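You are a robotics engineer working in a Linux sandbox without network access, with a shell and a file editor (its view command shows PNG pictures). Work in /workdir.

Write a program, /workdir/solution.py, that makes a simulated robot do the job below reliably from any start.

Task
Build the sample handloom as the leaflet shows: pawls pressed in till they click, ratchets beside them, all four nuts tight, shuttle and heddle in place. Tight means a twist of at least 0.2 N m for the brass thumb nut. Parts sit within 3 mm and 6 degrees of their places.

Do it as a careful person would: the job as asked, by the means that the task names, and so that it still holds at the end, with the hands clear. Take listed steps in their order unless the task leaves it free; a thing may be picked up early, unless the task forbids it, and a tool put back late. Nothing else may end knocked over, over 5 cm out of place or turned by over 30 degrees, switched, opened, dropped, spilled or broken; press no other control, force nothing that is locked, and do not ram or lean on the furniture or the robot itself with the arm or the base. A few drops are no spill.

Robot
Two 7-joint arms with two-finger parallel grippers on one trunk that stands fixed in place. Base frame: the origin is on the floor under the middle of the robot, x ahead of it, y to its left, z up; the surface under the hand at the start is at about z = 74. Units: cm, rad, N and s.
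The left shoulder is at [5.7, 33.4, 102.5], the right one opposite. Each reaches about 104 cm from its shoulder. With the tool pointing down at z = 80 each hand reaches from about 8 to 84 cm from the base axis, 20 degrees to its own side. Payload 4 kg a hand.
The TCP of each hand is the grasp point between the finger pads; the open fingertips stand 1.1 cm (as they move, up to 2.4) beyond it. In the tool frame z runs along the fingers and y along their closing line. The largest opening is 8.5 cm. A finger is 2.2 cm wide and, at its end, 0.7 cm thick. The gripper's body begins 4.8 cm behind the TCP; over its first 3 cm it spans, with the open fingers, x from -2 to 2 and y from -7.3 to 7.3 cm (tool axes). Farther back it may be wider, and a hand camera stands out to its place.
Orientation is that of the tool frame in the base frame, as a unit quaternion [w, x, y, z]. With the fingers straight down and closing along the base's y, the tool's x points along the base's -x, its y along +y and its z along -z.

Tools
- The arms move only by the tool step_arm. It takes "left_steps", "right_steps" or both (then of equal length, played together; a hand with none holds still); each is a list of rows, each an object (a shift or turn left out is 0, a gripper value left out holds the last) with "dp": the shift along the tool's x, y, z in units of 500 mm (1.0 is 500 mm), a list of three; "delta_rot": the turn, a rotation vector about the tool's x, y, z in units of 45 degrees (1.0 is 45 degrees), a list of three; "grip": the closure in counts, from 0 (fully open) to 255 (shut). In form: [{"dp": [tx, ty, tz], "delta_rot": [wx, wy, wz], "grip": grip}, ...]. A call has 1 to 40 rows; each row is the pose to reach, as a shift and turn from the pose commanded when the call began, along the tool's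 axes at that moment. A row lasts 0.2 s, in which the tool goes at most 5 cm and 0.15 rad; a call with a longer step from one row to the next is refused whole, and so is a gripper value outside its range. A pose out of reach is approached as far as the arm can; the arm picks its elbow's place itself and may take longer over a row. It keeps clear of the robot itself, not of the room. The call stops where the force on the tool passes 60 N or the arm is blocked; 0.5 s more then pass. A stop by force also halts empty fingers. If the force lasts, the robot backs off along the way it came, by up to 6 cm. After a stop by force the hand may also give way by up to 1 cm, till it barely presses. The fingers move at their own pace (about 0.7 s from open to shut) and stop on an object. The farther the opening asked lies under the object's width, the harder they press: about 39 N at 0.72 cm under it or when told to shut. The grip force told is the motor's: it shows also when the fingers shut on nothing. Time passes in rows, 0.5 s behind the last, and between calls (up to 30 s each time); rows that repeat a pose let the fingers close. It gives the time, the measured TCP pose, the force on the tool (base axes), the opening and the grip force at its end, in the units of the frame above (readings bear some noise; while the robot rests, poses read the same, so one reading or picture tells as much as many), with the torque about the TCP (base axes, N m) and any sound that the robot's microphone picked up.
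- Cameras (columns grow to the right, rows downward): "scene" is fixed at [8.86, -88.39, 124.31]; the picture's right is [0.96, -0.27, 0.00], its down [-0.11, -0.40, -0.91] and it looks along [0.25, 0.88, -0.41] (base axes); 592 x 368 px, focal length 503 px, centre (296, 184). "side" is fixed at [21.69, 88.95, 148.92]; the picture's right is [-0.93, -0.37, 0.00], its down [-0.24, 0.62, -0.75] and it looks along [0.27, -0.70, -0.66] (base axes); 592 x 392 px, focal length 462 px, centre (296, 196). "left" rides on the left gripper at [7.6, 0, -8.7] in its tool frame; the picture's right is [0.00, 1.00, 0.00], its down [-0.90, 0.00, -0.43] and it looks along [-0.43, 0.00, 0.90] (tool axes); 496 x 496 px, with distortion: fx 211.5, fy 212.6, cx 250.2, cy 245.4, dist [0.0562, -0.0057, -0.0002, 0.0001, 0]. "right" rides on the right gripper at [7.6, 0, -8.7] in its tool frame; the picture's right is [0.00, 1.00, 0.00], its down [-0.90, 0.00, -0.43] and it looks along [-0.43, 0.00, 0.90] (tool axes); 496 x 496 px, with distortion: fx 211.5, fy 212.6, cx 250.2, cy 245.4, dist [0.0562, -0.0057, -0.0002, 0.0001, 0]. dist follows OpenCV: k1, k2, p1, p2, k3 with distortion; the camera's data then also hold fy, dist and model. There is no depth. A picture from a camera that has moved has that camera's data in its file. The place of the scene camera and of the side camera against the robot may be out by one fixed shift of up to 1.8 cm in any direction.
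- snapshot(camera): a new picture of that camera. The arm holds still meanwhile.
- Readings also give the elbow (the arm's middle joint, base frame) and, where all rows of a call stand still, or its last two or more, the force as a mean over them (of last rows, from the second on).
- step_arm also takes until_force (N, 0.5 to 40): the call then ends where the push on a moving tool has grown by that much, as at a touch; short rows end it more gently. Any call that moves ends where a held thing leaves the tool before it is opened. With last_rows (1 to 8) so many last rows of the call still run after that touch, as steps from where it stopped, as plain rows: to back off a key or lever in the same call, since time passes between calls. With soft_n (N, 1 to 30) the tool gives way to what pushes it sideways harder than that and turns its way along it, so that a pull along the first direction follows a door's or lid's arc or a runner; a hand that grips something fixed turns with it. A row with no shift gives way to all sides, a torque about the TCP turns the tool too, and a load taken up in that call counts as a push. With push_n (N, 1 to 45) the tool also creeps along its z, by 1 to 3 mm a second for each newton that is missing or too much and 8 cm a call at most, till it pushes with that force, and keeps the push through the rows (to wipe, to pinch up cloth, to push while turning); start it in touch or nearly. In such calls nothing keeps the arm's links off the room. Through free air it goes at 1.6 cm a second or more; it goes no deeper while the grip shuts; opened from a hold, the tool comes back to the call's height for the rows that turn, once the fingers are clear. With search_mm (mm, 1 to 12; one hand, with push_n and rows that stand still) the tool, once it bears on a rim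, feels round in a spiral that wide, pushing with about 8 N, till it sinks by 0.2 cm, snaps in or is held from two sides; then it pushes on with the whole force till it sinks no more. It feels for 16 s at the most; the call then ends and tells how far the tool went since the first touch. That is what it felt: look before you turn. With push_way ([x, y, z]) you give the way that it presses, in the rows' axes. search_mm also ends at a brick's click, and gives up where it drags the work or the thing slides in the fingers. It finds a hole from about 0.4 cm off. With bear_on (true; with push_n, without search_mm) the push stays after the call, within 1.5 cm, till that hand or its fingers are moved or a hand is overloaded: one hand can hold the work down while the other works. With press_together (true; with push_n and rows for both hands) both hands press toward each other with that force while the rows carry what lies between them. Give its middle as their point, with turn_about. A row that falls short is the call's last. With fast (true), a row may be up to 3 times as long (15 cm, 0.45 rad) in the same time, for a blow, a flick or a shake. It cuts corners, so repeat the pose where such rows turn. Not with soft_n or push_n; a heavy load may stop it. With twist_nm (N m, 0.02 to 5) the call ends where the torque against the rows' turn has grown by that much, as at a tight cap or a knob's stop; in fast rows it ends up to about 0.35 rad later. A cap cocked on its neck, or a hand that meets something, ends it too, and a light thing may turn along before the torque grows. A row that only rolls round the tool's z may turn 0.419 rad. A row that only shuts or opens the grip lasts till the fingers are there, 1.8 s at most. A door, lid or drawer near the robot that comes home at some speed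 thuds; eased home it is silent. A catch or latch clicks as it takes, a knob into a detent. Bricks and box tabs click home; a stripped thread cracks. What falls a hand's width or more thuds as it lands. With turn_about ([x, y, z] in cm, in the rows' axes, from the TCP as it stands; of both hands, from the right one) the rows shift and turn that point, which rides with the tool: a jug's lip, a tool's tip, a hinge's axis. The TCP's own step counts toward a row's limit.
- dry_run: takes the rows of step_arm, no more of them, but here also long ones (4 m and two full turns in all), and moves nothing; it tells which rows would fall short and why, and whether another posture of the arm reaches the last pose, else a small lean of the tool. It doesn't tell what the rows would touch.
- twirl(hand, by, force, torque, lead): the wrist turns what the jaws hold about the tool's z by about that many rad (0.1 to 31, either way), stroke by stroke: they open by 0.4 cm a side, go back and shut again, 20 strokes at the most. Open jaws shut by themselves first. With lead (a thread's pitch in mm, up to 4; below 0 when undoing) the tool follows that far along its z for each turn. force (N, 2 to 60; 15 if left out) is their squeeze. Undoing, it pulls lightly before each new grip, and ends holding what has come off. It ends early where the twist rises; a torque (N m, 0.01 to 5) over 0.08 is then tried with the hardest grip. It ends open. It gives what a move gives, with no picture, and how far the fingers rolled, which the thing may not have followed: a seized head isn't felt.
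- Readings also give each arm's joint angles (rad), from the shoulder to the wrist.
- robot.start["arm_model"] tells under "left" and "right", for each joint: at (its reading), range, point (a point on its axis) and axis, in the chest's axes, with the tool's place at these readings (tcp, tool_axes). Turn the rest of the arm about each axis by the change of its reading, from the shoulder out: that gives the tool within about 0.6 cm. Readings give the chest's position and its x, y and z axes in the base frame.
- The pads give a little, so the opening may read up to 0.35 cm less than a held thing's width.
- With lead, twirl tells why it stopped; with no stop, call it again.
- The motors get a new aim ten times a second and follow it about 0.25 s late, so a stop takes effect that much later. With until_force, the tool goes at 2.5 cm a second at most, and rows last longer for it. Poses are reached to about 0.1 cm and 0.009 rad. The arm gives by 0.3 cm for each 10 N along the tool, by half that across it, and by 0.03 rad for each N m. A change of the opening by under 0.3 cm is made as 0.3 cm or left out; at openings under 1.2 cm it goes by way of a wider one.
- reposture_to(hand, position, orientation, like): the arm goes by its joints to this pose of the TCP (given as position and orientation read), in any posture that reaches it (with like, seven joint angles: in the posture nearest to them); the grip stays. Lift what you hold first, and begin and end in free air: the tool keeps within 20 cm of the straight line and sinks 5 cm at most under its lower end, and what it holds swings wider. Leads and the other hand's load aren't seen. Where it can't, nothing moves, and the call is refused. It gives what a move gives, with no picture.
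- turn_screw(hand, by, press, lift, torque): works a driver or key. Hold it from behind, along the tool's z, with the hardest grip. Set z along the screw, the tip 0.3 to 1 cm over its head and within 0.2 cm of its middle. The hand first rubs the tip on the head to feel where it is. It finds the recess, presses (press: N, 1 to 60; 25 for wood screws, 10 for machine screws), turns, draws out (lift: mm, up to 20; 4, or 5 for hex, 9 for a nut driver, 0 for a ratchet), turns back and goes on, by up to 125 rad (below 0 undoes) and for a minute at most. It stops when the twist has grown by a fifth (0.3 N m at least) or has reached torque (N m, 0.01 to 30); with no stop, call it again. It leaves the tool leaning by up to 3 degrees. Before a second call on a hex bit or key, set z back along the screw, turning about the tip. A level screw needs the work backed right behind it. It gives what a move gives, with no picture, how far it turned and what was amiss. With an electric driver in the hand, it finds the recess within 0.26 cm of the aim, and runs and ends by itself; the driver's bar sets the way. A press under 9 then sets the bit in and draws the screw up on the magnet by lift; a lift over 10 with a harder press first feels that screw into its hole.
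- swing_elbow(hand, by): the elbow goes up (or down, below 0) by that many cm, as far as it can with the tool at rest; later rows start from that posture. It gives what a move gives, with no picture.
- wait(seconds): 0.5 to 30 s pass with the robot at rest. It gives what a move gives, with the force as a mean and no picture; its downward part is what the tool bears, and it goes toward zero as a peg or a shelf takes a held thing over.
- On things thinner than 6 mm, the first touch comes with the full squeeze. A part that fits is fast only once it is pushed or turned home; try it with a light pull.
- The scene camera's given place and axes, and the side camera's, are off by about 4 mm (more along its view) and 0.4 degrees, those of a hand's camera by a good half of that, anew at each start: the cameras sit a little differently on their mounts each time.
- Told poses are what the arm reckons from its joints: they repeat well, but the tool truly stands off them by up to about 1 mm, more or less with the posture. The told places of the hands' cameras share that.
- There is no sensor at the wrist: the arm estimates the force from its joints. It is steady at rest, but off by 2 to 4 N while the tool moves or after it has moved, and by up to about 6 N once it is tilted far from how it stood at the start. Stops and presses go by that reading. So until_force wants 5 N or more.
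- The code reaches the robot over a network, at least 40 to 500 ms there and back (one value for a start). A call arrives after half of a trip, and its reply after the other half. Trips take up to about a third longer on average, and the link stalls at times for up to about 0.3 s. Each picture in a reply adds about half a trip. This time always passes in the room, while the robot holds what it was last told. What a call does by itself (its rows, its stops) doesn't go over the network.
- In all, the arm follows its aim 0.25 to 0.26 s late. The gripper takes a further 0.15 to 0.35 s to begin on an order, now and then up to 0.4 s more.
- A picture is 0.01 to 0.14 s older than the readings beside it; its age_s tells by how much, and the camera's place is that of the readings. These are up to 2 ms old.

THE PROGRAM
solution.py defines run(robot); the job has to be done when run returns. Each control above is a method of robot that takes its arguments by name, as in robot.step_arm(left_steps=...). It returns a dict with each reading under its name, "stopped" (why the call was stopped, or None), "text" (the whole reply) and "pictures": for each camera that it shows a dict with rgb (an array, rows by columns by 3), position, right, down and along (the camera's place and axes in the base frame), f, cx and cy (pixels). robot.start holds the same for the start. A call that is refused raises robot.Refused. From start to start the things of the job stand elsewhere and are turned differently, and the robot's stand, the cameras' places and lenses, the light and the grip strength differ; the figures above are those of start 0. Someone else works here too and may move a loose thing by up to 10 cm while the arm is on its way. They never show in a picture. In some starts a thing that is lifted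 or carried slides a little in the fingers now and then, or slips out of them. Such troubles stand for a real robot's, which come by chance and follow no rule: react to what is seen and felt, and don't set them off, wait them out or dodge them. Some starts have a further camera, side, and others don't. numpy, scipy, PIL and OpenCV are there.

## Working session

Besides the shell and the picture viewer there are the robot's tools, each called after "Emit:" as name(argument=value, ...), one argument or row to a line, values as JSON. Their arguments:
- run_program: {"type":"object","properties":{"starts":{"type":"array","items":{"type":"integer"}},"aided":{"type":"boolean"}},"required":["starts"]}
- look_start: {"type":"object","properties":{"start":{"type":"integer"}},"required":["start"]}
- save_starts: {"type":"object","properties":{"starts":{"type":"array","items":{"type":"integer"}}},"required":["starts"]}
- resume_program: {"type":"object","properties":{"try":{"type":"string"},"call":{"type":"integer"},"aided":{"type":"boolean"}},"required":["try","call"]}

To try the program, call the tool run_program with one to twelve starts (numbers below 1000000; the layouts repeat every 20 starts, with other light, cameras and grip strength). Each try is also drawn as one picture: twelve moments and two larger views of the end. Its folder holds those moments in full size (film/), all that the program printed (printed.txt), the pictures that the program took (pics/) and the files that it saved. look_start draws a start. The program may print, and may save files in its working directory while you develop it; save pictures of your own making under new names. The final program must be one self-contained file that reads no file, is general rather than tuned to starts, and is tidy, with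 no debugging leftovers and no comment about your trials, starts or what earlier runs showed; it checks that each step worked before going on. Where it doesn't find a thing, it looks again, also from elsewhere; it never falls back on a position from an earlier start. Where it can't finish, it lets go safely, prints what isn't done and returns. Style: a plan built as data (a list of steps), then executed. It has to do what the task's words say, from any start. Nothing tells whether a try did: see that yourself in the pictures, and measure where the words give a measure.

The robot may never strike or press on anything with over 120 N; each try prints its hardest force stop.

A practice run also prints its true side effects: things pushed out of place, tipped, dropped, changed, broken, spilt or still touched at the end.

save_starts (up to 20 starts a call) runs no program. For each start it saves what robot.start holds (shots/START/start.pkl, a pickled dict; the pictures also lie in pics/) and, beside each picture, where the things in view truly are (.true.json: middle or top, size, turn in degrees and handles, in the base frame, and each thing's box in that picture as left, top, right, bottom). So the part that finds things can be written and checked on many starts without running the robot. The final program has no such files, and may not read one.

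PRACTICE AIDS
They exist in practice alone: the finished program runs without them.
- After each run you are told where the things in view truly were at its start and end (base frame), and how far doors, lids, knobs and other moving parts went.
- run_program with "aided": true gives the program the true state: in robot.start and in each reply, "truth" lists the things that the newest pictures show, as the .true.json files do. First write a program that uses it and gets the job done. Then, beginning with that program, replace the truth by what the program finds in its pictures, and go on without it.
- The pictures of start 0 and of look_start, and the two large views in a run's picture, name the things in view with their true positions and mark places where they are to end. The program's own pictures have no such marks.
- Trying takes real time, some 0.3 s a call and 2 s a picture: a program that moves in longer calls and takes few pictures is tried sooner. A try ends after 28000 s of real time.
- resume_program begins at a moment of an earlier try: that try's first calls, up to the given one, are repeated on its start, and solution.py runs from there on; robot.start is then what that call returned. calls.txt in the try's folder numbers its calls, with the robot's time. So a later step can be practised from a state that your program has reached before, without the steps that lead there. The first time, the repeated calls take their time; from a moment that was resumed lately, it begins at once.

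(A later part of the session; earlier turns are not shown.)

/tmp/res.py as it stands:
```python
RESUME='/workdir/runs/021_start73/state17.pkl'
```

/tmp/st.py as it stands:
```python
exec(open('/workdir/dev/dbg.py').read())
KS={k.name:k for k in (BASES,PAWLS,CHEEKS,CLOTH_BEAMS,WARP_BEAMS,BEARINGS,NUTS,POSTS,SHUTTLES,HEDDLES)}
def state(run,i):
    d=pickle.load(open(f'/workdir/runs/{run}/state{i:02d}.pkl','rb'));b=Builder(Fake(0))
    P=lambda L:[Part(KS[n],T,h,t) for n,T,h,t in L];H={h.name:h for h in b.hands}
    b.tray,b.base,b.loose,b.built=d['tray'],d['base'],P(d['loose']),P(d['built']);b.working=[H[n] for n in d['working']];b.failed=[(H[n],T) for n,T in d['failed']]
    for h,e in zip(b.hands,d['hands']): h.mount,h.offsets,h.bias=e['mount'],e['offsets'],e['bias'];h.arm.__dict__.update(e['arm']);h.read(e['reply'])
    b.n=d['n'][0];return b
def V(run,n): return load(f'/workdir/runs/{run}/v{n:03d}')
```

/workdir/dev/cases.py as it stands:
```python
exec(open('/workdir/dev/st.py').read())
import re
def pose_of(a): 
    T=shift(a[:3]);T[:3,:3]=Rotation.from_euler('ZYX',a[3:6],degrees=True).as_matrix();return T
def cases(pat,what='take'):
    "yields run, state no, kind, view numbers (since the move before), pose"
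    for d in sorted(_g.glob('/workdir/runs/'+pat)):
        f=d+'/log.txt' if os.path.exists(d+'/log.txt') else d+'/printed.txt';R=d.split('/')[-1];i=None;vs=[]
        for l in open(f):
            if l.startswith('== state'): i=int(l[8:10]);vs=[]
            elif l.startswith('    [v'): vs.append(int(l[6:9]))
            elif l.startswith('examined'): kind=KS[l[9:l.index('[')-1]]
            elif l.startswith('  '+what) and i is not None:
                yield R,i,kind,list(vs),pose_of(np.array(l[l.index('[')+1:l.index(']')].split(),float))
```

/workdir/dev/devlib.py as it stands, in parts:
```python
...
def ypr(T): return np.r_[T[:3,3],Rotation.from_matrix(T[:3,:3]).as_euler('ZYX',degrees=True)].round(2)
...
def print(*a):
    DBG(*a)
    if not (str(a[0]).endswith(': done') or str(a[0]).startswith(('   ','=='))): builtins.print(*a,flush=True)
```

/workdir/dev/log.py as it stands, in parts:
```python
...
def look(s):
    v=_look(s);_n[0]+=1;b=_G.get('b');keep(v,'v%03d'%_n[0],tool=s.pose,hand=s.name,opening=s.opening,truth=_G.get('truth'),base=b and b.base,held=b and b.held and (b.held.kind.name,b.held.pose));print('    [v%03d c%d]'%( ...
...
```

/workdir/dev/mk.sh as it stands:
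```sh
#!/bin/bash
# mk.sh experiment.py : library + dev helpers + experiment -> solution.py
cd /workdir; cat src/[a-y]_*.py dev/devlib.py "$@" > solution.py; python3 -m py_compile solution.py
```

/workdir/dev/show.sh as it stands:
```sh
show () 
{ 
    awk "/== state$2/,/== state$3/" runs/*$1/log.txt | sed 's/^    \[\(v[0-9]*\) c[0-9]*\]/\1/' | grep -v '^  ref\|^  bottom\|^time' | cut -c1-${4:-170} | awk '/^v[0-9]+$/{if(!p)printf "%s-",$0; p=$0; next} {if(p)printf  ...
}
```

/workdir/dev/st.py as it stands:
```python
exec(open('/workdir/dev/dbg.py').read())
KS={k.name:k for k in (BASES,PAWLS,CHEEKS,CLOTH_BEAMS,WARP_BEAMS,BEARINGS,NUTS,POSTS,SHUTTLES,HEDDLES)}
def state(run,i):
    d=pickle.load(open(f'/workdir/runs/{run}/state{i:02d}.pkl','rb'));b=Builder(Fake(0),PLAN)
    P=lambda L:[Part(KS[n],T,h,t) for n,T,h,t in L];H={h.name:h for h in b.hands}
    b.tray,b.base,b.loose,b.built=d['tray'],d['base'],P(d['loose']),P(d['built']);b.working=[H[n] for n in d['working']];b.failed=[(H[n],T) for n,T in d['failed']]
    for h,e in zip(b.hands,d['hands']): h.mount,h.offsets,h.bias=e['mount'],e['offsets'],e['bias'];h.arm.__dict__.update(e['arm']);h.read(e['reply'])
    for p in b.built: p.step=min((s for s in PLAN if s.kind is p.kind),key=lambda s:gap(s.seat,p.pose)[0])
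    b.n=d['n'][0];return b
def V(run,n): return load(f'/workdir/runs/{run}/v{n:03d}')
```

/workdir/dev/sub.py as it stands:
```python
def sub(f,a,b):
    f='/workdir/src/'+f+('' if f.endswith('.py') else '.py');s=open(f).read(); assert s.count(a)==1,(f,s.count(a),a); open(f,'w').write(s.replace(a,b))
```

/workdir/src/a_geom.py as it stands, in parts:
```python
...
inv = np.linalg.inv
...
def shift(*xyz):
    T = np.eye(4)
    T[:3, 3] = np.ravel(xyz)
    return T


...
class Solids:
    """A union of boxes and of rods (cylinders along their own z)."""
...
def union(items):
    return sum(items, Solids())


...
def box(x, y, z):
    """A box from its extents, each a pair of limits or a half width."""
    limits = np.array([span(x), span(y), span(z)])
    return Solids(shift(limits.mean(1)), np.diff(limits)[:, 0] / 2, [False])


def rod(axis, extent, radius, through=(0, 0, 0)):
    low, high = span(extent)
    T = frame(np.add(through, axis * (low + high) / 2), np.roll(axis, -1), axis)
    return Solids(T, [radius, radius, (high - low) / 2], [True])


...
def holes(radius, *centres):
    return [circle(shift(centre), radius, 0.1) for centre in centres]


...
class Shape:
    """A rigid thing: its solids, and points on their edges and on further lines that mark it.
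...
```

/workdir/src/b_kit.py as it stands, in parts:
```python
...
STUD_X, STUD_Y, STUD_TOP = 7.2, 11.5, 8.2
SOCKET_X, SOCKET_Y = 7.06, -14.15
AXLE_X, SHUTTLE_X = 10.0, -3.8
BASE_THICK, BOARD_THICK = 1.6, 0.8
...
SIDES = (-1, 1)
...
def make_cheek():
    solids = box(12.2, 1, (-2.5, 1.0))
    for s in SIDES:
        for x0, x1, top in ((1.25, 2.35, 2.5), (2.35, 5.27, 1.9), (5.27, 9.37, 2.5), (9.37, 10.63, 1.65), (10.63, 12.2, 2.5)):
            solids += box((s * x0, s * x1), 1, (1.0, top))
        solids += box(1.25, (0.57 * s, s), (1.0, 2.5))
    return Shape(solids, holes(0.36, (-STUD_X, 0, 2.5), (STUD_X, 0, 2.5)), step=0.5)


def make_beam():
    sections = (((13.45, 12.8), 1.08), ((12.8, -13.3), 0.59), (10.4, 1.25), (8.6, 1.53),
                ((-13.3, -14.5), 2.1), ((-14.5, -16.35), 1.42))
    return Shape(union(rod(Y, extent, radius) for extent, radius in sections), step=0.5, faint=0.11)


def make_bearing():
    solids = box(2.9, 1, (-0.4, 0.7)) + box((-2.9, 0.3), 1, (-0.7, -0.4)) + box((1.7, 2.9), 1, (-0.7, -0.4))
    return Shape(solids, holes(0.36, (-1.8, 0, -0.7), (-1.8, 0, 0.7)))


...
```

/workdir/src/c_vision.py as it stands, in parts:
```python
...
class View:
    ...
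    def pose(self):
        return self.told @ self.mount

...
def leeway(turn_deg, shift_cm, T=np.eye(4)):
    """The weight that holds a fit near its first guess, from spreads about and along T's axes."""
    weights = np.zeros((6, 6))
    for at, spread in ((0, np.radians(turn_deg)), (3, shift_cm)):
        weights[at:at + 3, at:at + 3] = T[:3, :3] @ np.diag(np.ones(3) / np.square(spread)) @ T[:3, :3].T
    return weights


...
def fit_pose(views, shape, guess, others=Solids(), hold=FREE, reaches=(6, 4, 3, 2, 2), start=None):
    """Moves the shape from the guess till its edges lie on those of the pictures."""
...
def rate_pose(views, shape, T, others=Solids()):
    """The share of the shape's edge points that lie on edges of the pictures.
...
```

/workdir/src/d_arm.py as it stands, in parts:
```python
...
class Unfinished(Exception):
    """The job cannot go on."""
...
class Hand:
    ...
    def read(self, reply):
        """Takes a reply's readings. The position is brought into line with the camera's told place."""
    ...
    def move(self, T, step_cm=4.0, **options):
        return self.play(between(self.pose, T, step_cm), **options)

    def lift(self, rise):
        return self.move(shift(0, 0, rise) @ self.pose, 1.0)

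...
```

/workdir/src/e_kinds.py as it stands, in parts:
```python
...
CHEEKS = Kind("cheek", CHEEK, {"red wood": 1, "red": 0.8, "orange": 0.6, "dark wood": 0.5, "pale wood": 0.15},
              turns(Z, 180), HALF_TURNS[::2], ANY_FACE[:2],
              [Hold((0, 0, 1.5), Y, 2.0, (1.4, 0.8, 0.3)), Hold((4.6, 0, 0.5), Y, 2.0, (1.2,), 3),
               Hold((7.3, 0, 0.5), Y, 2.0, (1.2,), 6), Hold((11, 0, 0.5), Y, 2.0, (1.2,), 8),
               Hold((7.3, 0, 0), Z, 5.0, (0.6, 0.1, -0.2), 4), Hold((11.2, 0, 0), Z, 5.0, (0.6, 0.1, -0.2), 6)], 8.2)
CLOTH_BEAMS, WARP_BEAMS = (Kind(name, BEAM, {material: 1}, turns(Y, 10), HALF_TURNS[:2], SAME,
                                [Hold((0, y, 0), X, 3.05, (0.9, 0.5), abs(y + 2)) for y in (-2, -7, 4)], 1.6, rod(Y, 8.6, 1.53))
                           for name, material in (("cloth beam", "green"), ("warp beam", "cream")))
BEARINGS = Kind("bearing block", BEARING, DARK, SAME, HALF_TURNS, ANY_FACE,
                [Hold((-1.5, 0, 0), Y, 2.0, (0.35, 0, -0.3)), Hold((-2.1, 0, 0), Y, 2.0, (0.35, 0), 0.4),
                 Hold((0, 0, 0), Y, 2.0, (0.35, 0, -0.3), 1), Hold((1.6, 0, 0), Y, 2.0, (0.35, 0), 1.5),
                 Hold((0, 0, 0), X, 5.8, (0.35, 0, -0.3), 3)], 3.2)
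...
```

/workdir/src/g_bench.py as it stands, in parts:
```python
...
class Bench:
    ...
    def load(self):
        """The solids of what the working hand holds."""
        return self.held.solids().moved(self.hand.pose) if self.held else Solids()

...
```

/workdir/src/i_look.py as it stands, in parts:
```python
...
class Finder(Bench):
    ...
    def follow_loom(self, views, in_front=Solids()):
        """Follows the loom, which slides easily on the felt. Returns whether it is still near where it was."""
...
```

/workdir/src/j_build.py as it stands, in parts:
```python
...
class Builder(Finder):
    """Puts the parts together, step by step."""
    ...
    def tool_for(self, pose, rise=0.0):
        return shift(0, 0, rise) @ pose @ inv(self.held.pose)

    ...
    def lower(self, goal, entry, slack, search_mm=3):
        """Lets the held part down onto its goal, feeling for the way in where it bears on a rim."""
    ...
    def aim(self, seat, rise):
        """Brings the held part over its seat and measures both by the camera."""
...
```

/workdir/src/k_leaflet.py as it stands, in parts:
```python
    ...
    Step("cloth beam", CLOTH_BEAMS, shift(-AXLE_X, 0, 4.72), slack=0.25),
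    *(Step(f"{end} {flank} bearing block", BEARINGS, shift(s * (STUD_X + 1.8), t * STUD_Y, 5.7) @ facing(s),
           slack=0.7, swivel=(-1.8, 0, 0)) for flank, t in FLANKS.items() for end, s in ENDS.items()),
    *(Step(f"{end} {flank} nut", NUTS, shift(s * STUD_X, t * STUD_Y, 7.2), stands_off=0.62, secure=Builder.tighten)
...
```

View /workdir/runs/025_start146/film.png

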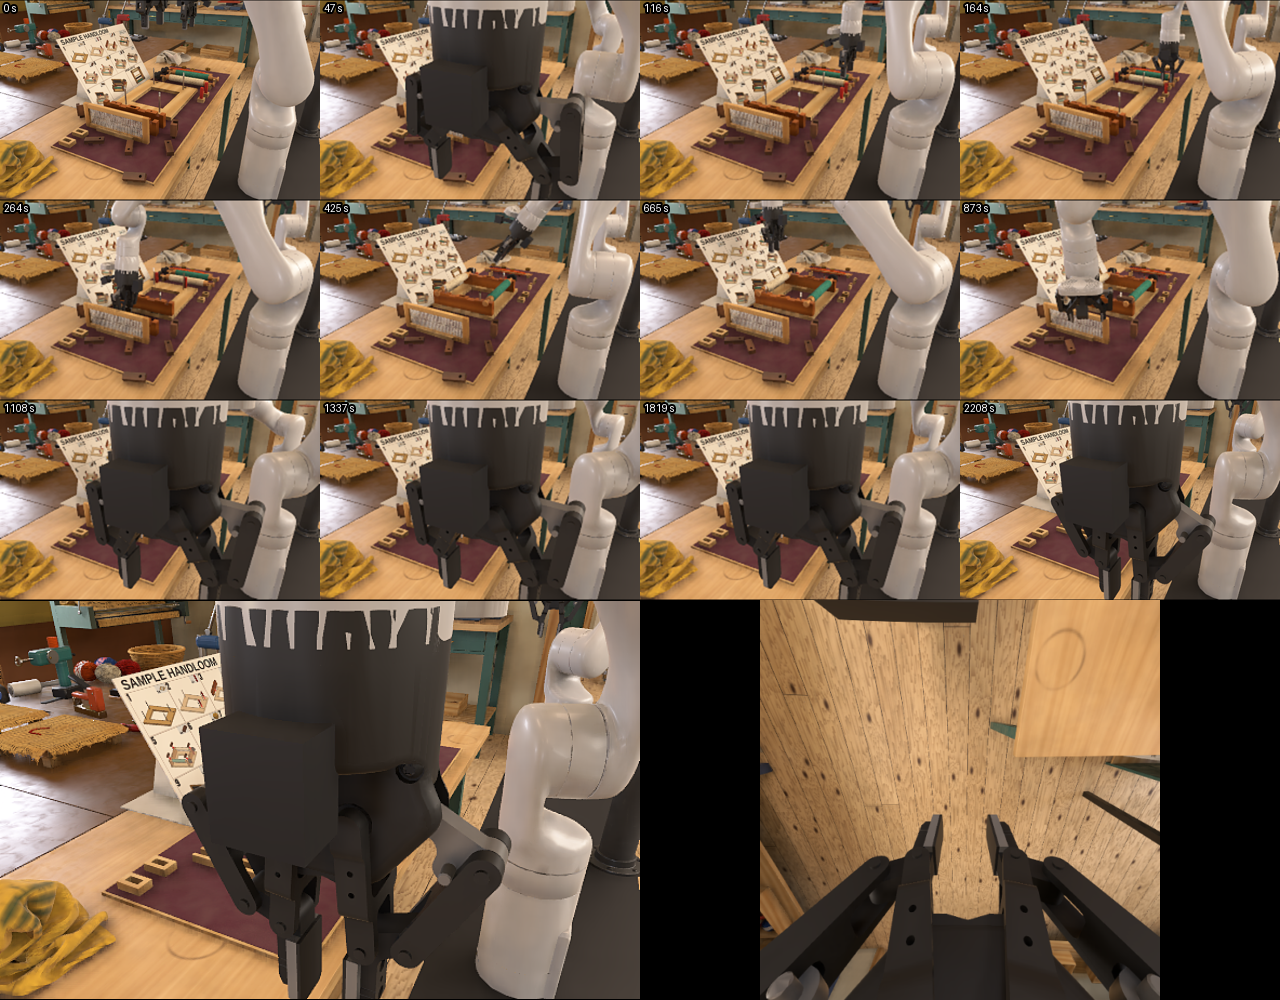

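```bash
cd /workdir; cat > /tmp/a.py <<'E'
exec(open('/workdir/dev/cases.py').read())
R='025_start145'
n=max(int(f[-7:-4]) for f in _g.glob(f'/workdir/runs/{R}/v*.pkl'))
t=V(R,n).d['truth']
print(n,type(t),len(t))
for e in t: print({k:v for k,v in e.items() if k not in('box','boxes')})
E
python3 -W ignore /tmp/a.py | cut -c1-260
```

```text
208 <class 'list'> 16
{'name': 'loom cheek', 'centre': [62.6, 14.3, 78.9], 'size': [2.0, 24.4, 5.0], 'yaw': -89.0, 'tilt': 0, 'foot_top_z': [76.4, 81.4]}
{'name': 'heddle block', 'centre': [63.1, -8.7, 82.9], 'size': [2.0, 3.6, 5.4], 'yaw': -89.0, 'tilt': 0, 'foot_top_z': [80.2, 85.6]}
{'name': 'loom cheek', 'centre': [63.0, -8.7, 78.9], 'size': [2.0, 24.4, 5.0], 'yaw': -90.0, 'tilt': 0, 'foot_top_z': [76.4, 81.4]}
{'name': 'heddle block', 'centre': [62.6, 14.3, 82.9], 'size': [2.0, 3.6, 5.4], 'yaw': 91.0, 'tilt': 0, 'foot_top_z': [80.2, 85.6]}
{'name': 'warp beam', 'centre': [72.9, 1.2, 81.1], 'size': [4.4, 4.4, 29.9], 'yaw': -179.0, 'tilt': 90, 'foot_top_z': [78.5, 83.7]}
{'name': 'cloth beam', 'centre': [52.9, 0.9, 81.1], 'size': [4.4, 4.4, 29.9], 'yaw': -179.0, 'tilt': 90, 'foot_top_z': [78.5, 83.7]}
{'name': 'bearing block', 'centre': [54.2, -9.0, 82.1], 'size': [2.0, 5.8, 1.4], 'yaw': 92.0, 'tilt': 0, 'foot_top_z': [81.4, 82.8]}
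{'name': 'bearing block', 'centre': [53.8, 14.1, 82.1], 'size': [2.0, 5.8, 1.4], 'yaw': 91.0, 'tilt': 0, 'foot_top_z': [81.4, 82.8]}
{'name': 'bearing block', 'centre': [72.0, -8.5, 82.1], 'size': [2.0, 5.8, 1.4], 'yaw': -88.0, 'tilt': 0, 'foot_top_z': [81.4, 82.8]}
{'name': 'bearing block', 'centre': [71.5, 14.5, 82.1], 'size': [2.0, 5.8, 1.4], 'yaw': -88.0, 'tilt': 0, 'foot_top_z': [81.4, 82.8]}
{'name': 'rigid heddle', 'centre': [62.9, 2.9, 86.6], 'size': [23.9, 1.2, 8.8], 'yaw': -89.0, 'tilt': 0, 'foot_top_z': [82.2, 91.0]}
{'name': 'orange stick shuttle', 'centre': [59.1, 2.7, 81.1], 'size': [26.4, 2.6, 1.4], 'yaw': -89.0, 'tilt': 0, 'foot_top_z': [80.4, 81.8]}
{'name': 'ratchet pawl', 'centre': [70.2, -11.2, 78.3], 'size': [1.2, 1.2, 6.0], 'yaw': -89.0, 'tilt': 0, 'foot_top_z': [75.3, 81.3]}
{'name': 'ratchet pawl', 'centre': [56.1, -11.5, 78.3], 'size': [1.2, 1.2, 6.0], 'yaw': -89.0, 'tilt': 0, 'foot_top_z': [75.3, 81.3]}
{'name': 'brass thumb nut', 'centre': [55.9, -8.9, 83.6], 'size': [2.7, 2.7, 1.6], 'yaw': 164.0, 'tilt': 0, 'foot_top_z': [82.8, 84.4]}
{'name': 'brass thumb nut', 'centre': [69.9, 14.4, 83.6], 'size': [2.7, 2.7, 1.6], 'yaw': 50.0, 'tilt': 0, 'foot_top_z': [82.8, 84.4]}
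```

```bash
cd /workdir; cat > dev/final_off.py <<'E'
"true offsets of all parts from their seats at the end of aided runs (base frame from the built parts), with the last audit"
exec(open('/workdir/dev/cases.py').read())
import sys
for d in sorted(_g.glob('/workdir/runs/'+sys.argv[1])):
    R=d.split('/')[-1]
    n=max(int(f[-7:-4]) for f in _g.glob(f'{d}/v*.pkl'))
    t=V(R,n).d['truth'];P=lambda s:np.array(sorted([e['centre'] for e in t if s in e['name']],key=lambda c:(round(c[1]/10),c[0])))
    ck,pw,nu,po=P('cheek'),P('pawl'),P('nut'),P('heddle block')
    c=ck.mean(0)
    A=[(0,-11.5),(0,11.5)];B=list(ck[:,:2])
    for p in pw: A.append((np.sign(p[0]-c[0])*7.06,-14.15));B.append(p[:2])
    for p in nu: A.append((np.sign(p[0]-c[0])*7.2,np.sign(p[1]-c[1])*11.5));B.append(p[:2])
    A,B=np.array(A)@(1,1j),np.array(B)@(1,1j)
    r=np.vdot(A-A.mean(),B-B.mean());r/=abs(r);o=B.mean()-r*A.mean()
    loc=lambda p:(complex(*p[:2])-o)/r
    f=lambda z:'(%+.2f %+.2f)'%(z.real,z.imag)
    L=open(d+'/log.txt').read().split('\n')
    last=lambda k:[l for l in L if l.startswith('  confirm '+k)][-1].split('[')[2].split(']')[0]
    print(R[-3:],'warp',f(loc(P('warp')[0])-(10-1.5j)),last('warp'),'| cloth',f(loc(P('cloth')[0])-(-10-1.5j)),last('cloth'),'| sh',f(loc(P('shuttle')[0])+3.8),'hed',f(loc(P('rigid')[0])),
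      'bear',' '.join('%+.2f'%(abs(loc(p).real)-9) for p in P('bearing')))
E
python3 -W ignore dev/final_off.py '025_*'; for d in runs/025_*; do awk '/^move warp beam/{p=1} /^move cloth|^move back left/{p=0} p' $d/log.txt | grep 'lowered\|searched' | cut -c1-34 | tr '\n' ' '; echo; done
```

```text
142 warp (-0.07 -0.18) -0.04 -0.1 -0.03 | cloth (-0.07 -0.09) -0.05 -0.06 -0.09 | sh (-0.06 -0.12) hed (-0.06 -0.03) bear -0.19 -0.11 -0.09 -0.11
145 warp (+0.01 -0.27) 0.06 -0.02 -0.06 | cloth (+0.01 -0.19) -0.08 -0.07 -0.12 | sh (+0.04 -0.01) hed (+0.04 +0.12) bear -0.12 -0.08 -0.16 -0.14
146 warp (-0.03 -0.13) -0 -0.07 -0.02 | cloth (-0.03 +0.00) -0.07 -0.01 -0.05 | sh (-0.03 +0.09) hed (-0.03 +0.19) bear -0.16 -0.04 -0.09 -0.11
151 warp (+0.01 -0.07) 0.06 -0.01 -0.09 | cloth (+0.01 -0.16) 0.04 -0.13 -0.09 | sh (+0.06 +0.03) hed (+0.06 +0.04) bear -0.09 -0.10 -0.03 -0.07
153 warp (-0.03 -0.17) 0.09 -0.08 -0.08 | cloth (-0.04 -0.17) -0.08 -0.08 -0.09 | sh (-0.15 +0.09) hed (+0.05 +0.03) bear -0.16 -0.14 -0.23 +0.03
154 warp (+0.01 -0.21) 0.02 -0.14 -0.02 | cloth (+0.01 -0.12) 0.09 -0.05 0.01 | sh (+0.11 -0.02) hed (+0.01 -0.11) bear -0.02 -0.18 -0.10 -0.20
156 warp (+0.04 -0.08) 0.06 -0.02 -0.04 | cloth (-0.06 -0.22) -0.06 -0.11 -0.06 | sh (-0.07 +0.02) hed (+0.03 -0.05) bear -0.02 -0.18 -0.15 -0.05
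159 warp (+0.04 -0.03) 0.05 -0.03 -0.02 | cloth (+0.04 -0.17) 0.03 -0.06 -0.02 | sh (+0.05 -0.12) hed (+0.05 +0.05) bear +0.04 -0.04 -0.04 -0.05
161 warp (-0.10 -0.10) -0.04 -0.02 -0.04 | cloth (-0.01 -0.04) -0.12 0.01 -0.11 | sh (-0.12 -0.09) hed (-0.02 +0.03) bear -0.16 -0.04 -0.20 +0.00
  lowered [0 0.01 0.09] [0.3 -0.1  
  lowered [0.05 -0.03 0.62] [-0.4  
  lowered [0.03 -0.01 -0.04] [-0.6   lowered [-0.03 -0 0.44] [-0.1 0. 
  lowered [0.01 0.04 -0.06] [3 1.1 
  lowered [0.01 -0.04 0.49] [-1.9    searched [0.11 -0.07 -0.25] he l 
  lowered [0.04 -0 0.04] [0.8 0.4  
  lowered [0.06 0.04 -0.05] [-1 -2 
  lowered [0.04 -0.04 0.56] [-1 -1 
  lowered [0 -0.02 -0.06] [0 -0.7  
```

```bash
cd /workdir; python3 - <<'E'
import glob,re,numpy as np,collections
rows=collections.defaultdict(list)
for d in sorted(glob.glob('runs/025_*')):
    cur=None
    for l in open(d+'/log.txt'):
        if l.startswith('move'):
            m=re.match(r'move (.*) (left|right) (True|False)',l);cur=dict(n=m[1],ev=[]) if m[3]=='True' else None
            if cur: rows[m[1]].append(cur)
        elif cur and re.match(r'  (lowered|pushed|searched|wriggled|confirm|led|touched)',l):
            k=l.split()[0]
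            if k=='touched' : continue
            v=np.array(re.findall(r'\[(.*?)\]',l)[k=='confirm'].split(),float)
            if k not in [e[0] for e in cur['ev']] or k!='confirm': cur['ev'].append((k,v))
        elif l.startswith('time'): cur=None
for n,R in rows.items():
    s=n.ljust(26)+str(len(R))
    for k in ('pushed','searched','wriggled','confirm'):
        v=[[e[1][:3] for e in r['ev'] if e[0]==k][-1] for r in R if any(e[0]==k for e in r['ev'])]
        s+=' | %s %d %s'%(k[:4],len(v),np.mean(v,0).round(2) if v else '')
    print(s)
E
```

```text
back pawl                 9 | push 4 [-0.    0.01  0.66] | sear 3 [-0.07  0.08 -0.01] | wrig 0  | conf 2 [ 0.    0.02 -0.11]
front pawl                9 | push 1 [ 0.05 -0.02 -0.03] | sear 0  | wrig 0  | conf 0 
left cheek                9 | push 3 [ 0.07 -0.01  6.25] | sear 3 [-0.06  0.03 -0.02] | wrig 0  | conf 9 [-0.01 -0.01 -0.05]
right cheek               9 | push 5 [0.01 0.01 5.22] | sear 5 [ 0.07  0.17 -0.07] | wrig 0  | conf 9 [ 0.   -0.02 -0.05]
warp beam                 10 | push 4 [ 0.03 -0.05  0.15] | sear 1 [ 0.11 -0.07 -0.25] | wrig 0  | conf 10 [ 0.03 -0.04 -0.05]
cloth beam                16 | push 15 [0.03 0.01 0.47] | sear 13 [-0.01 -0.19 -0.14] | wrig 0  | conf 16 [ 0.01 -0.19 -0.06]
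back left bearing block   10 | push 4 [-0.01 -0.01  1.54] | sear 3 [-0.16  0.01 -0.  ] | wrig 1 [ 0.   -0.05  0.01] | conf 10 [-0.04 -0.   -0.06]
front left bearing block  10 | push 7 [ 0.02 -0.03  2.23] | sear 7 [ 0.16 -0.04  0.24] | wrig 5 [ 0.15 -0.09  0.01] | conf 10 [ 0.08 -0.02 -0.02]
back right bearing block  11 | push 7 [-0.04 -0.02  1.1 ] | sear 3 [-0.15  0.    0.01] | wrig 4 [-0.01 -0.04 -0.07] | conf 11 [-0.01 -0.01 -0.04]
front right bearing block 10 | push 8 [ 0.05 -0.01  1.9 ] | sear 7 [ 0.13 -0.01 -0.09] | wrig 1 [ 0.12 -0.01 -0.1 ] | conf 10 [ 0.08 -0.02 -0.02]
back left nut             9 | push 0  | sear 0  | wrig 0  | conf 9 [-0.02  0.01 -0.07]
front left nut            9 | push 0  | sear 0  | wrig 0  | conf 9 [ 0.02  0.01 -0.09]
back right nut            10 | push 2 [-0.04  0.    0.66] | sear 2 [-0.25 -0.18 -0.2 ] | wrig 0  | conf 10 [-0.01 -0.01 -0.07]
front right nut           9 | push 0  | sear 0  | wrig 0  | conf 9 [ 0.   -0.   -0.07]
left heddle block         9 | push 3 [ 0.02 -0.    0.55] | sear 1 [-0.07  0.01  0.02] | wrig 0  | conf 9 [-0.02  0.01  0.03]
right heddle block        9 | push 3 [0.02 0.01 1.02] | sear 3 [-0.21 -0.1   0.08] | wrig 0  | conf 9 [-0.01 -0.02  0.  ]
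shuttle                   9 | push 0  | sear 0  | wrig 0  | conf 9 [-0.02  0.03  0.04]
heddle                    9 | push 0  | sear 0  | wrig 0  | conf 9 [ 0.06  0.03 -0.08]
```

```bash
cd /workdir; cat > /tmp/a.py <<'E'
exec(open('/workdir/dev/cases.py').read())
body=box(2.9, 1, 0.7)
def mk(h,a,b,r=0.36):
    solids = box(2.9, 1, (-0.4, 0.7)) + box((-2.9, a), 1, (-0.7, -0.4)) + box((b, 2.9), 1, (-0.7, -0.4))
    return Shape(solids, holes(r, (-h, 0, -0.7), (-h, 0, 0.7)))
C=[(R,vs,T) for R,i,k,vs,T in cases('025_*') if k is BEARINGS][:30]
C=[([V(R,n) for n in vs[-3:]],T) for R,vs,T in C]
for h,a,b,r in ((1.8,.3,1.7,.36),(1.75,.3,1.7,.36),(1.7,.3,1.7,.36),(1.65,.3,1.7,.36),(1.7,.4,1.8,.36),(1.7,.45,1.75,.36),(1.7,.4,1.8,.42),(1.7,.4,1.8,.31)):
    s=mk(h,a,b,r)
    print(h,a,b,r,np.mean([fit_pose(vs,s,T,Solids(),leeway(3,.3),(3,2,2)).support for vs,T in C]).round(4))
E
python3 -W ignore /tmp/a.py
```

```text
1.8 0.3 1.7 0.36 0.7798
1.75 0.3 1.7 0.36 0.807
1.7 0.3 1.7 0.36 0.8154
1.65 0.3 1.7 0.36 0.8015
1.7 0.4 1.8 0.36 0.8168
1.7 0.45 1.75 0.36 0.8168
1.7 0.4 1.8 0.42 0.7106
1.7 0.4 1.8 0.31 0.8278
```

```bash
cd /workdir; cat > /tmp/a.py <<'E'
exec(open('/workdir/dev/cases.py').read())
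ALL=list(cases('025_*'))
def tune(kinds,mk,p,steps,n=14):
    C=[(R,vs,T) for R,i,k,vs,T in ALL if k in kinds]
    C=C[::max(1,len(C)//n)]
    C=[([V(R,n) for n in vs[-3:]],T) for R,vs,T in C]
    def sc(p):
        s=mk(**p);return np.mean([fit_pose(vs,s,T,Solids(),leeway(3,.3),(2,2)).support for vs,T in C])
    b=sc(p);print(kinds[0].name,len(C),b.round(4))
    for k in p:
        print('  ',k,p[k],['%+.4f'%(sc({**p,k:p[k]+d})-b) for d in (-2*steps,-steps,steps,2*steps)],flush=True)
def bear(r):
    solids = box(2.9, 1, (-0.4, 0.7)) + box((-2.9, .4), 1, (-0.7, -0.4)) + box((1.8, 2.9), 1, (-0.7, -0.4))
    return Shape(solids, holes(r, (-1.7, 0, -0.7), (-1.7, 0, 0.7)))
tune([BEARINGS],bear,dict(r=.33),.02)
def cheek(r,h,a,b,z,c,d):
    solids = box(12.2, 1, (-2.5, 1.0))
    for s in SIDES:
        for x0, x1, top in ((1.25, c, 2.5), (c, d, 1.9), (d, a, 2.5), (a, b, z), (b, 12.2, 2.5)):
            solids += box((s * x0, s * x1), 1, (1.0, top))
        solids += box(1.25, (0.57 * s, s), (1.0, 2.5))
    return Shape(solids, holes(r, (-h, 0, 2.5), (h, 0, 2.5)), step=0.25)
tune([CHEEKS],cheek,dict(r=.36,h=7.2,a=9.37,b=10.63,z=1.65,c=2.35,d=5.27),.04,9)
def beam(a,b,c,d,e,f,g,r):
    sections = (((a, b), 1.08), ((b, c), 0.59), (d, 1.25), (e, 1.53),((c, f), r), ((f, g), 1.42))
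    return Shape(union(rod(Y, extent, radius) for extent, radius in sections), step=0.5, faint=0.11)
tune([WARP_BEAMS,CLOTH_BEAMS],beam,dict(a=13.45,b=12.8,c=-13.3,d=10.4,e=8.6,f=-14.5,g=-16.35,r=2.1),.07,12)
E
OMP_NUM_THREADS=1 python3 -W ignore /tmp/a.py
```

```text
bearing block 21 0.8362
   r 0.33 ['-0.0234', '-0.0058', '-0.0091', '-0.0342']
cheek 9 0.7819
   r 0.36 ['-0.0088', '+0.0049', '-0.0287', '-0.0626']
   h 7.2 ['-0.0186', '-0.0043', '-0.0078', '-0.0226']
   a 9.37 ['-0.0061', '+0.0036', '-0.0139', '-0.0255']
   b 10.63 ['-0.0140', '-0.0034', '-0.0072', '-0.0276']
   z 1.65 ['+0.0023', '+0.0006', '-0.0029', '-0.0059']
   c 2.35 ['-0.0164', '-0.0069', '-0.0044', '-0.0151']
   d 5.27 ['-0.0157', '-0.0038', '-0.0044', '-0.0110']
warp beam 13 0.7348
   a 13.45 ['-0.0093', '-0.0009', '-0.0084', '-0.0185']
   b 12.8 ['-0.0106', '+0.0013', '-0.0147', '-0.0265']
   c -13.3 ['-0.0679', '-0.0202', '-0.0214', '-0.0487']
   d 10.4 ['-0.0278', '-0.0140', '+0.0096', '+0.0021']
   e 8.6 ['-0.0346', '-0.0083', '-0.0267', '-0.0497']
   f -14.5 ['-0.0236', '-0.0130', '+0.0019', '-0.0079']
   g -16.35 ['-0.0243', '-0.0090', '-0.0051', '-0.0182']
   r 2.1 ['+0.0028', '+0.0121', '-0.0305', '-0.0711']
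```

```bash
cd /workdir; source dev/show.sh; grep -n '== state' runs/025_start146/log.txt | tr '\n' ' ' | cut -c1-600; echo; show 025_start146 06 07 140 | grep -v '  base\|in hand'| head -70
```

```text
46:== state00 at call 56 64:== state01 at call 80 82:== state02 at call 105 105:== state03 at call 133 126:== state04 at call 157 150:== state05 at call 184 268:== state06 at call 309 295:== state24 at call 331 331:== state26 at call 364 352:== state07 at call 391 375:== state08 at call 417 419:== state09 at call 478 443:== state10 at call 506 474:== state11 at call 545 505:== state12 at call 582 536:== state13 at call 619 567:== state14 at call 656 591:== state15 at call 683 615:== state16 at call 708 639:== state17 at call 736 

== state06 at call 309
v102-v103 examined bearing block [41.36 35.37 75.48 -63.44 0 0] 0.76 2
move back left bearing block left True 0.62 [40.69 36.72 77.57 -63.44 0 -180] [56.58 13.74 84.18 0.2 0 180] (-1.50 0 0) 3.40
v104-v104   take left [41.36 35.37 75.48 -63.44 0 0] by [0 0 0 0 0 0] 0.55 0.05 74
back left bearing block: the bearing block is no longer where it was
  confirm cloth beam [0.04 0 0.25] [-0.07 -0.01 -0.05] 0.74 472
  confirm warp beam [0.08 0 0.12] [-0.02 -0.34 -0.04] 0.78 585
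  confirm warp beam [0.04 0 -0.02] [-0.04 -0.3 -0.04] 0.75 387
  confirm warp beam [0.03 0 -0.04] [-0.03 -0.31 -0.04] 0.77 587
  confirm warp beam [0.06 0 0.04] [-0.04 -0.33 -0.02] 0.77 780
warp beam: it has come out of its place
== state24 at call 331
  confirm warp beam [0.18 0 0.28] [-0.04 -0.36 -0.03] 0.77 381
  confirm warp beam [0.06 0 0.16] [-0.04 -0.34 -0.03] 0.74 584
  confirm warp beam [0.07 0 0.17] [-0.04 -0.34 -0.04] 0.75 784
v116-v117 examined warp beam [59.1 1.94 81.08 0.2 0 0] 0.83 2
move warp beam left True 0.15 [59.11 -0.06 82.55 90.2 0 180] [59.15 0.21 82.59 90.13 0 -180] (0 -2 0) 4.45
v118-v118   take left [59.1 1.94 81.08 -179.82 0 180] by [0 0 0 0.02 0 0] 0.77 0.60 159
  held 3.04 [-0.06 -0.02 -0.07 0.02 0.08 -0.41] [1.7 0.4 1.3]
  lowered [-0.03 -0 0.44] [-0.1 0.3 -2.7]
  pushed [0.03 -0.09 -0.11]
  confirm warp beam [-0.16 0 -0.12] [-0 -0.07 -0.02] 0.63 344
warp beam: done
== state26 at call 364
v124-v125 examined bearing block [30.96 30.56 75.55 123.2 0 0] 0.72 2
move back left bearing block left True 2.09 [31.78 29.3 77.63 123.2 0 180] [56.62 13.77 84.18 0.21 0 -180] (-1.50 0 0) 3.40
v126-v126   take left [30.94 30.55 75.54 123.23 0 0] by [0 0.02 0 0.03 0 0] 0.71 0.73 75
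  held 1.99 [0.02 -0.06 -0.04 -0.31 -0.1 -0.05] [1 0.1 -0.8]
  lowered [-0.01 -0.02 0.08] [-0.4 0.9 0.1]
  confirm bearing block [0.21 0.19 -0.23] [-0.09 -0.04 -0.06] 0.72 152
back left bearing block: done
== state07 at call 391
```

```bash
cd /workdir; exec 2>&1; cat dev/res.sh; python3 - <<'E'
exec(open('/workdir/dev/sub.py').read())
sub('b_kit','''    solids = box(2.9, 1, (-0.4, 0.7)) + box((-2.9, 0.3), 1, (-0.7, -0.4)) + box((1.7, 2.9), 1, (-0.7, -0.4))
    return Shape(solids, holes(0.36, (-1.8, 0, -0.7), (-1.8, 0, 0.7)))''','''    solids = box(2.9, 1, (-0.4, 0.7)) + box((-2.9, 0.4), 1, (-0.7, -0.4)) + box((1.8, 2.9), 1, (-0.7, -0.4))
    return Shape(solids, holes(0.33, (-BEARING_HOLE, 0, -0.7), (-BEARING_HOLE, 0, 0.7)))''')
sub('b_kit','AXLE_X, SHUTTLE_X = 10.0, -3.8','AXLE_X, SHUTTLE_X, BEARING_HOLE = 10.0, -3.8, 1.7')
sub('b_kit','(5.27, 9.37, 2.5), (9.37, 10.63, 1.65), (10.63, 12.2, 2.5)','(5.27, 9.36, 2.5), (9.36, 10.64, 1.6), (10.64, 12.2, 2.5)')
sub('b_kit','holes(0.36, (-STUD_X','holes(0.33, (-STUD_X')
sub('b_kit','''((13.45, 12.8), 1.08), ((12.8, -13.3), 0.59), (10.4, 1.25), (8.6, 1.53),
                ((-13.3, -14.5), 2.1), ((-14.5, -16.35), 1.42))''','''((13.42, 12.77), 1.08), ((12.77, -13.3), 0.59), (10.45, 1.25), (8.6, 1.53),
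                ((-13.3, -14.47), 2.05), ((-14.47, -16.35), 1.42))''')
sub('k_leaflet','shift(s * (STUD_X + 1.8), t','shift(s * (STUD_X + BEARING_HOLE), t')
sub('k_leaflet','swivel=(-1.8, 0, 0)','swivel=(-BEARING_HOLE, 0, 0)')
E
cat > dev/e10.py <<'E'
def put_in(s,step,seat):
    hand=s.hand
    for y in (0,-0.2,0.2):
        for x in (-0.2,-0.1,0,0.1,0.2):
            s.aim(seat,2.0)
            goal=s.base@shift(x,y,0)@seat
            hand.move(s.tool_for(goal,1.6)); hand.move(s.tool_for(goal,-0.3),0.15,until_force=6)
            print('PROBE',x,y,ypr(inv(s.base)@hand.pose@s.held.pose@inv(seat)),hand.force)
            hand.lift(2)
    s.aim(seat,2.0);goal=s.base@seat
    s.lower(goal,1.6,0.25)
    for dy in (0.8,-1.4,0.6):
        hand.move(shift(0,dy,0.05)@hand.pose,0.1)
        s.follow_loom([hand.look()],s.load())
        print('AXIAL',dy,ypr(inv(s.base)@hand.pose@s.held.pose@inv(seat)),hand.force)
    raise Unfinished('probe')
Builder.put_in=put_in
Builder.stand_clear=lambda s:None
E
dev/res.sh 025_start142 05 dev/e10.py
```

```text
#!/bin/bash
# res.sh RUN NN : build a solution.py that resumes from runs/RUN/stateNN.pkl
cd /workdir; echo "RESUME='/workdir/runs/$1/state$2.pkl'" > /tmp/res.py; dev/mk.sh dev/log.py /tmp/res.py $3; grep "== state$2" runs/$1/log.txt
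== state05 at call 212
```

Emit:
resume_program(
  try="025_start142",
  call=212,
  aided=true,
)

```text
start 142: the program ran to its end; ended at 550 s after 133 calls; force stops 0; side effects: heddle cloth beam is still touched; picture: runs/026_start142/film.png
truly, at the start (base frame, cm): loom cheek middle [64.5, 25.0, 77.3], turned -90.0 degrees; heddle block middle [74.2, 43.5, 77.7], turned -122.0 degrees; loom cheek middle [64.5, 30.2, 77.3], turned -90.0 degrees; heddle block middle [84.0, 40.3, 76.7], turned 43.0 degrees; warp beam middle [61.2, -13.9, 77.2], turned -90.0 degrees; cloth beam middle [61.2, -21.6, 77.2], turned -90.0 degrees; bearing block middle [54.7, 41.1, 75.5], turned -148.0 degrees; bearing block middle [50.1, 50.4, 75.3], turned 63.0 degrees; bearing block middle [47.6, 44.2, 75.5], turned 118.0 degrees; bearing block middle [65.5, 46.5, 75.5], turned -90.0 degrees; rigid heddle middle [64.5, 35.5, 79.2], turned 0.0 degrees; orange stick shuttle middle [64.5, -28.5, 76.2], turned 0.0 degrees; ratchet pawl middle [47.5, 0.5, 78.0], turned -90.0 degrees; ratchet pawl middle [47.5, -5.5, 78.0], turned -90.0 degrees; brass thumb nut middle [50.5, -36.1, 75.6], turned 164.0 degrees; brass thumb nut middle [55.0, -40.2, 74.8], turned 169.0 degrees
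truly, at the end (base frame, cm): loom cheek middle [61.9, 19.0, 78.9], turned -89.0 degrees; heddle block middle [74.2, 43.5, 77.6], turned -119.0 degrees; loom cheek middle [62.2, -4.0, 78.9], turned -89.0 degrees; heddle block middle [84.0, 40.3, 76.7], turned 43.0 degrees; warp beam middle [72.0, 6.0, 81.1], turned -179.0 degrees; cloth beam middle [52.1, 5.8, 81.2], turned -179.0 degrees; bearing block middle [54.7, 41.1, 75.5], turned -148.0 degrees; bearing block middle [50.1, 50.5, 75.2], turned 63.0 degrees; bearing block middle [47.6, 44.2, 75.5], turned 118.0 degrees; bearing block middle [65.5, 46.5, 75.5], turned -90.0 degrees; rigid heddle middle [64.5, 35.5, 79.2], turned 0.0 degrees; orange stick shuttle middle [64.5, -28.5, 76.2], turned 0.0 degrees; ratchet pawl middle [69.2, -6.5, 78.3], turned -89.0 degrees; ratchet pawl middle [55.1, -6.6, 78.3], turned -90.0 degrees; brass thumb nut middle [50.5, -36.1, 75.6], turned 164.0 degrees; brass thumb nut middle [55.0, -40.2, 74.8], turned 169.0 degrees
PROBE -0.2 0 [-0.14  0.09  0.72  0.08 -0.08  0.6 ] [ 3.2  1.6 -1.2]
PROBE -0.1 0 [-0.06 -0.   -0.02  0.1  -0.34 -0.23] [-1.   0.7  0.7]
PROBE 0 0 [-0.02  0.04  0.15  0.04  0.23  0.18] [-1.4  2.6  0.3]
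PROBE 0.1 0 [ 0.09  0.05  0.56  0.09 -0.02  0.09] [-1.7  1.2  0.9]
PROBE 0.2 0 [ 0.14 -0.02  0.23 -0.03  0.   -0.19] [-1.9  1.2 -0.7]
PROBE -0.2 -0.2 [-0.12 -0.29 -0.06 -0.12  0.08 -0.11] [-1.3  0.   2.6]
PROBE -0.1 -0.2 [-0.07 -0.22 -0.01 -0.01 -0.24 -0.11] [0.  1.7 1.8]
PROBE 0 -0.2 [ 0.   -0.25 -0.02 -0.04 -0.24 -0.11] [-0.2  3.7  1.5]
PROBE 0.1 -0.2 [ 0.07 -0.15 -0.08  0.09  0.01 -0.03] [-0.7  3.6  1.5]
PROBE 0.2 -0.2 [ 0.16 -0.09  0.44 -0.02  0.17  0.29] [-0.7  3.2 -1. ]
PROBE -0.2 0.2 [-0.2   0.32  0.89  0.07 -0.07  0.54] [ 0.2  2.9 -0.5]
PROBE -0.1 0.2 [-0.09  0.3   0.55 -0.06  0.08  0.53] [-1.8  1.2  1.5]
PROBE 0 0.2 [-0.05  0.27  0.54 -0.16  0.04  0.59] [ 0.1  1.2 -0.8]
PROBE 0.1 0.2 [ 0.09  0.35  0.95  0.23 -0.26  0.51] [-2.3  1.   1.9]
PROBE 0.2 0.2 [ 0.2   0.32  0.55 -0.05  0.08  0.35] [-1.2  0.8  0.6]
AXIAL 0.8 [ 0.08  0.14 -0.04  0.07 -0.12 -0.38] [-1.9 -2.8  1.7]
AXIAL -1.4 [-0.06 -0.3   0.11  0.59 -0.17  0.27] [0.5 8.4 1.6]
AXIAL 0.6 [ 0.08 -0.13  0.1   0.21 -0.15 -0.1 ] [-0.5  2.2 -0.7]
Stopped: probe. Not done: cloth beam, back left bearing block, front left bearing block, back right bearing block, front right bearing block, back left nut, front left nut, back right nut, front right nut, left heddle block, right heddle block, shuttle, heddle.
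```

```bash
cd /workdir; grep -n "BEARING_HOLE" src/*.py | cut -c1-140; ls start0/pics
```

```text
src/b_kit.py:8:AXLE_X, SHUTTLE_X, BEARING_HOLE = 10.0, -3.8, 1.7
src/b_kit.py:42:    return Shape(solids, holes(0.33, (-BEARING_HOLE, 0, -0.7), (-BEARING_HOLE, 0, 0.7)))
src/k_leaflet.py:18:    *(Step(f"{end} {flank} bearing block", BEARINGS, shift(s * (STUD_X + BEARING_HOLE), t * STUD_Y, 5.7) @ facing(s),
src/k_leaflet.py:19:           slack=0.7, swivel=(-BEARING_HOLE, 0, 0)) for flank, t in FLANKS.items() for end, s in ENDS.items()),
000_left.json
000_left.png
000_right.json
000_right.png
000_scene.json
000_scene.png
000_side.json
000_side.png
```

View /workdir/start0/pics/000_side.png

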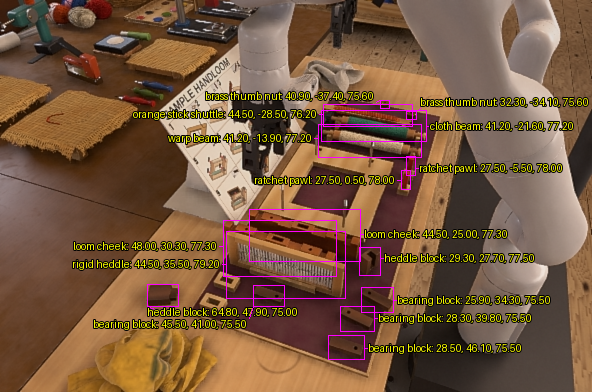

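```bash
cd /workdir; cat > /tmp/a.py <<'E'
exec(open('/workdir/dev/cases.py').read())
ALL=list(cases('025_*'))
C=[(R,vs,T) for R,i,k,vs,T in ALL if k in (WARP_BEAMS,CLOTH_BEAMS)]
C=[([V(R,n) for n in vs[-3:]],T) for R,vs,T in C]
def beam(a,b,c,d1,d2,e1,e2,f,g):
    sections = (((a, b), 1.08), ((b, c), 0.59), ((d1,d2), 1.25), ((e1,e2), 1.53),((c, f), 2.05), ((f, g), 1.42))
    return Shape(union(rod(Y, extent, radius) for extent, radius in sections), step=0.3, faint=0.11)
p=dict(a=13.42,b=12.77,c=-13.3,d1=10.45,d2=-10.45,e1=8.6,e2=-8.6,f=-14.47,g=-16.35)
s=beam(**p)
F=[(vs,fit_pose(vs,s,T,Solids(),leeway(3,.3),(3,2,2)).pose) for vs,T in C]
for k in p:
    ds=np.arange(-.4,.41,.08);sc=[np.mean([rate_pose(vs,sh,T).support for vs,T in F]) for sh in (beam(**{**p,k:p[k]+d}) for d in ds)]
    print(k,p[k],'best %.2f'%(p[k]+ds[np.argmax(sc)]),((np.array(sc)-max(sc))*1000).round().astype(int),flush=True)
E
OMP_NUM_THREADS=1 python3 -W ignore /tmp/a.py
```

```text
a 13.42 best 13.42 [-30 -31 -28 -21  -8   0 -10 -23 -24 -23 -25]
b 12.77 best 12.77 [-25 -21 -22 -20  -9   0 -10 -24 -26 -24 -26]
c -13.3 best -13.30 [-97 -99 -98 -79 -39   0 -18 -52 -83 -93 -88]
d1 10.45 best 10.45 [-51 -49 -45 -36 -19   0 -13 -29 -33 -30 -30]
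d2 -10.45 best -10.05 [-45 -41 -39 -36 -34 -35 -36 -40 -35 -13   0]
e1 8.6 best 8.60 [-78 -77 -72 -58 -27   0 -40 -64 -76 -76 -74]
e2 -8.6 best -8.20 [-68 -69 -68 -64 -62 -62 -65 -65 -45 -20   0]
f -14.47 best -14.47 [-30 -30 -29 -19  -5   0 -13 -28 -38 -41 -41]
g -16.35 best -16.35 [-39 -38 -37 -30 -13   0  -7 -24 -34 -37 -37]
```

```bash
cd /workdir; sed -i 's/d2=-10.45,e1=8.6,e2=-8.6/d2=-10.0,e1=8.6,e2=-8.15/; s/np.arange(-.4,.41,.08)/np.arange(-.2,.21,.04)/' /tmp/a.py; OMP_NUM_THREADS=1 python3 -W ignore /tmp/a.py
```

```text
a 13.42 best 13.42 [-25 -21 -14  -8  -2   0  -3  -9 -17 -23 -24]
b 12.77 best 12.77 [-21 -19 -15  -8  -2   0  -3 -10 -18 -23 -25]
c -13.3 best -13.26 [-90 -79 -63 -42 -18   0   0 -13 -30 -48 -66]
d1 10.45 best 10.49 [-42 -37 -29 -20  -8  -1   0 -12 -22 -28 -30]
d2 -10.0 best -10.04 [-35 -25 -14  -5   0  -3 -12 -23 -32 -40 -45]
e1 8.6 best 8.60 [-69 -60 -48 -30 -10   0 -19 -40 -54 -64 -72]
e2 -8.15 best -8.19 [-49 -35 -21  -8   0  -4 -16 -33 -50 -61 -67]
f -14.47 best -14.47 [-26 -20 -14  -6  -2   0  -4 -12 -21 -28 -34]
g -16.35 best -16.35 [-34 -30 -23 -14  -5   0   0  -6 -14 -22 -29]
```

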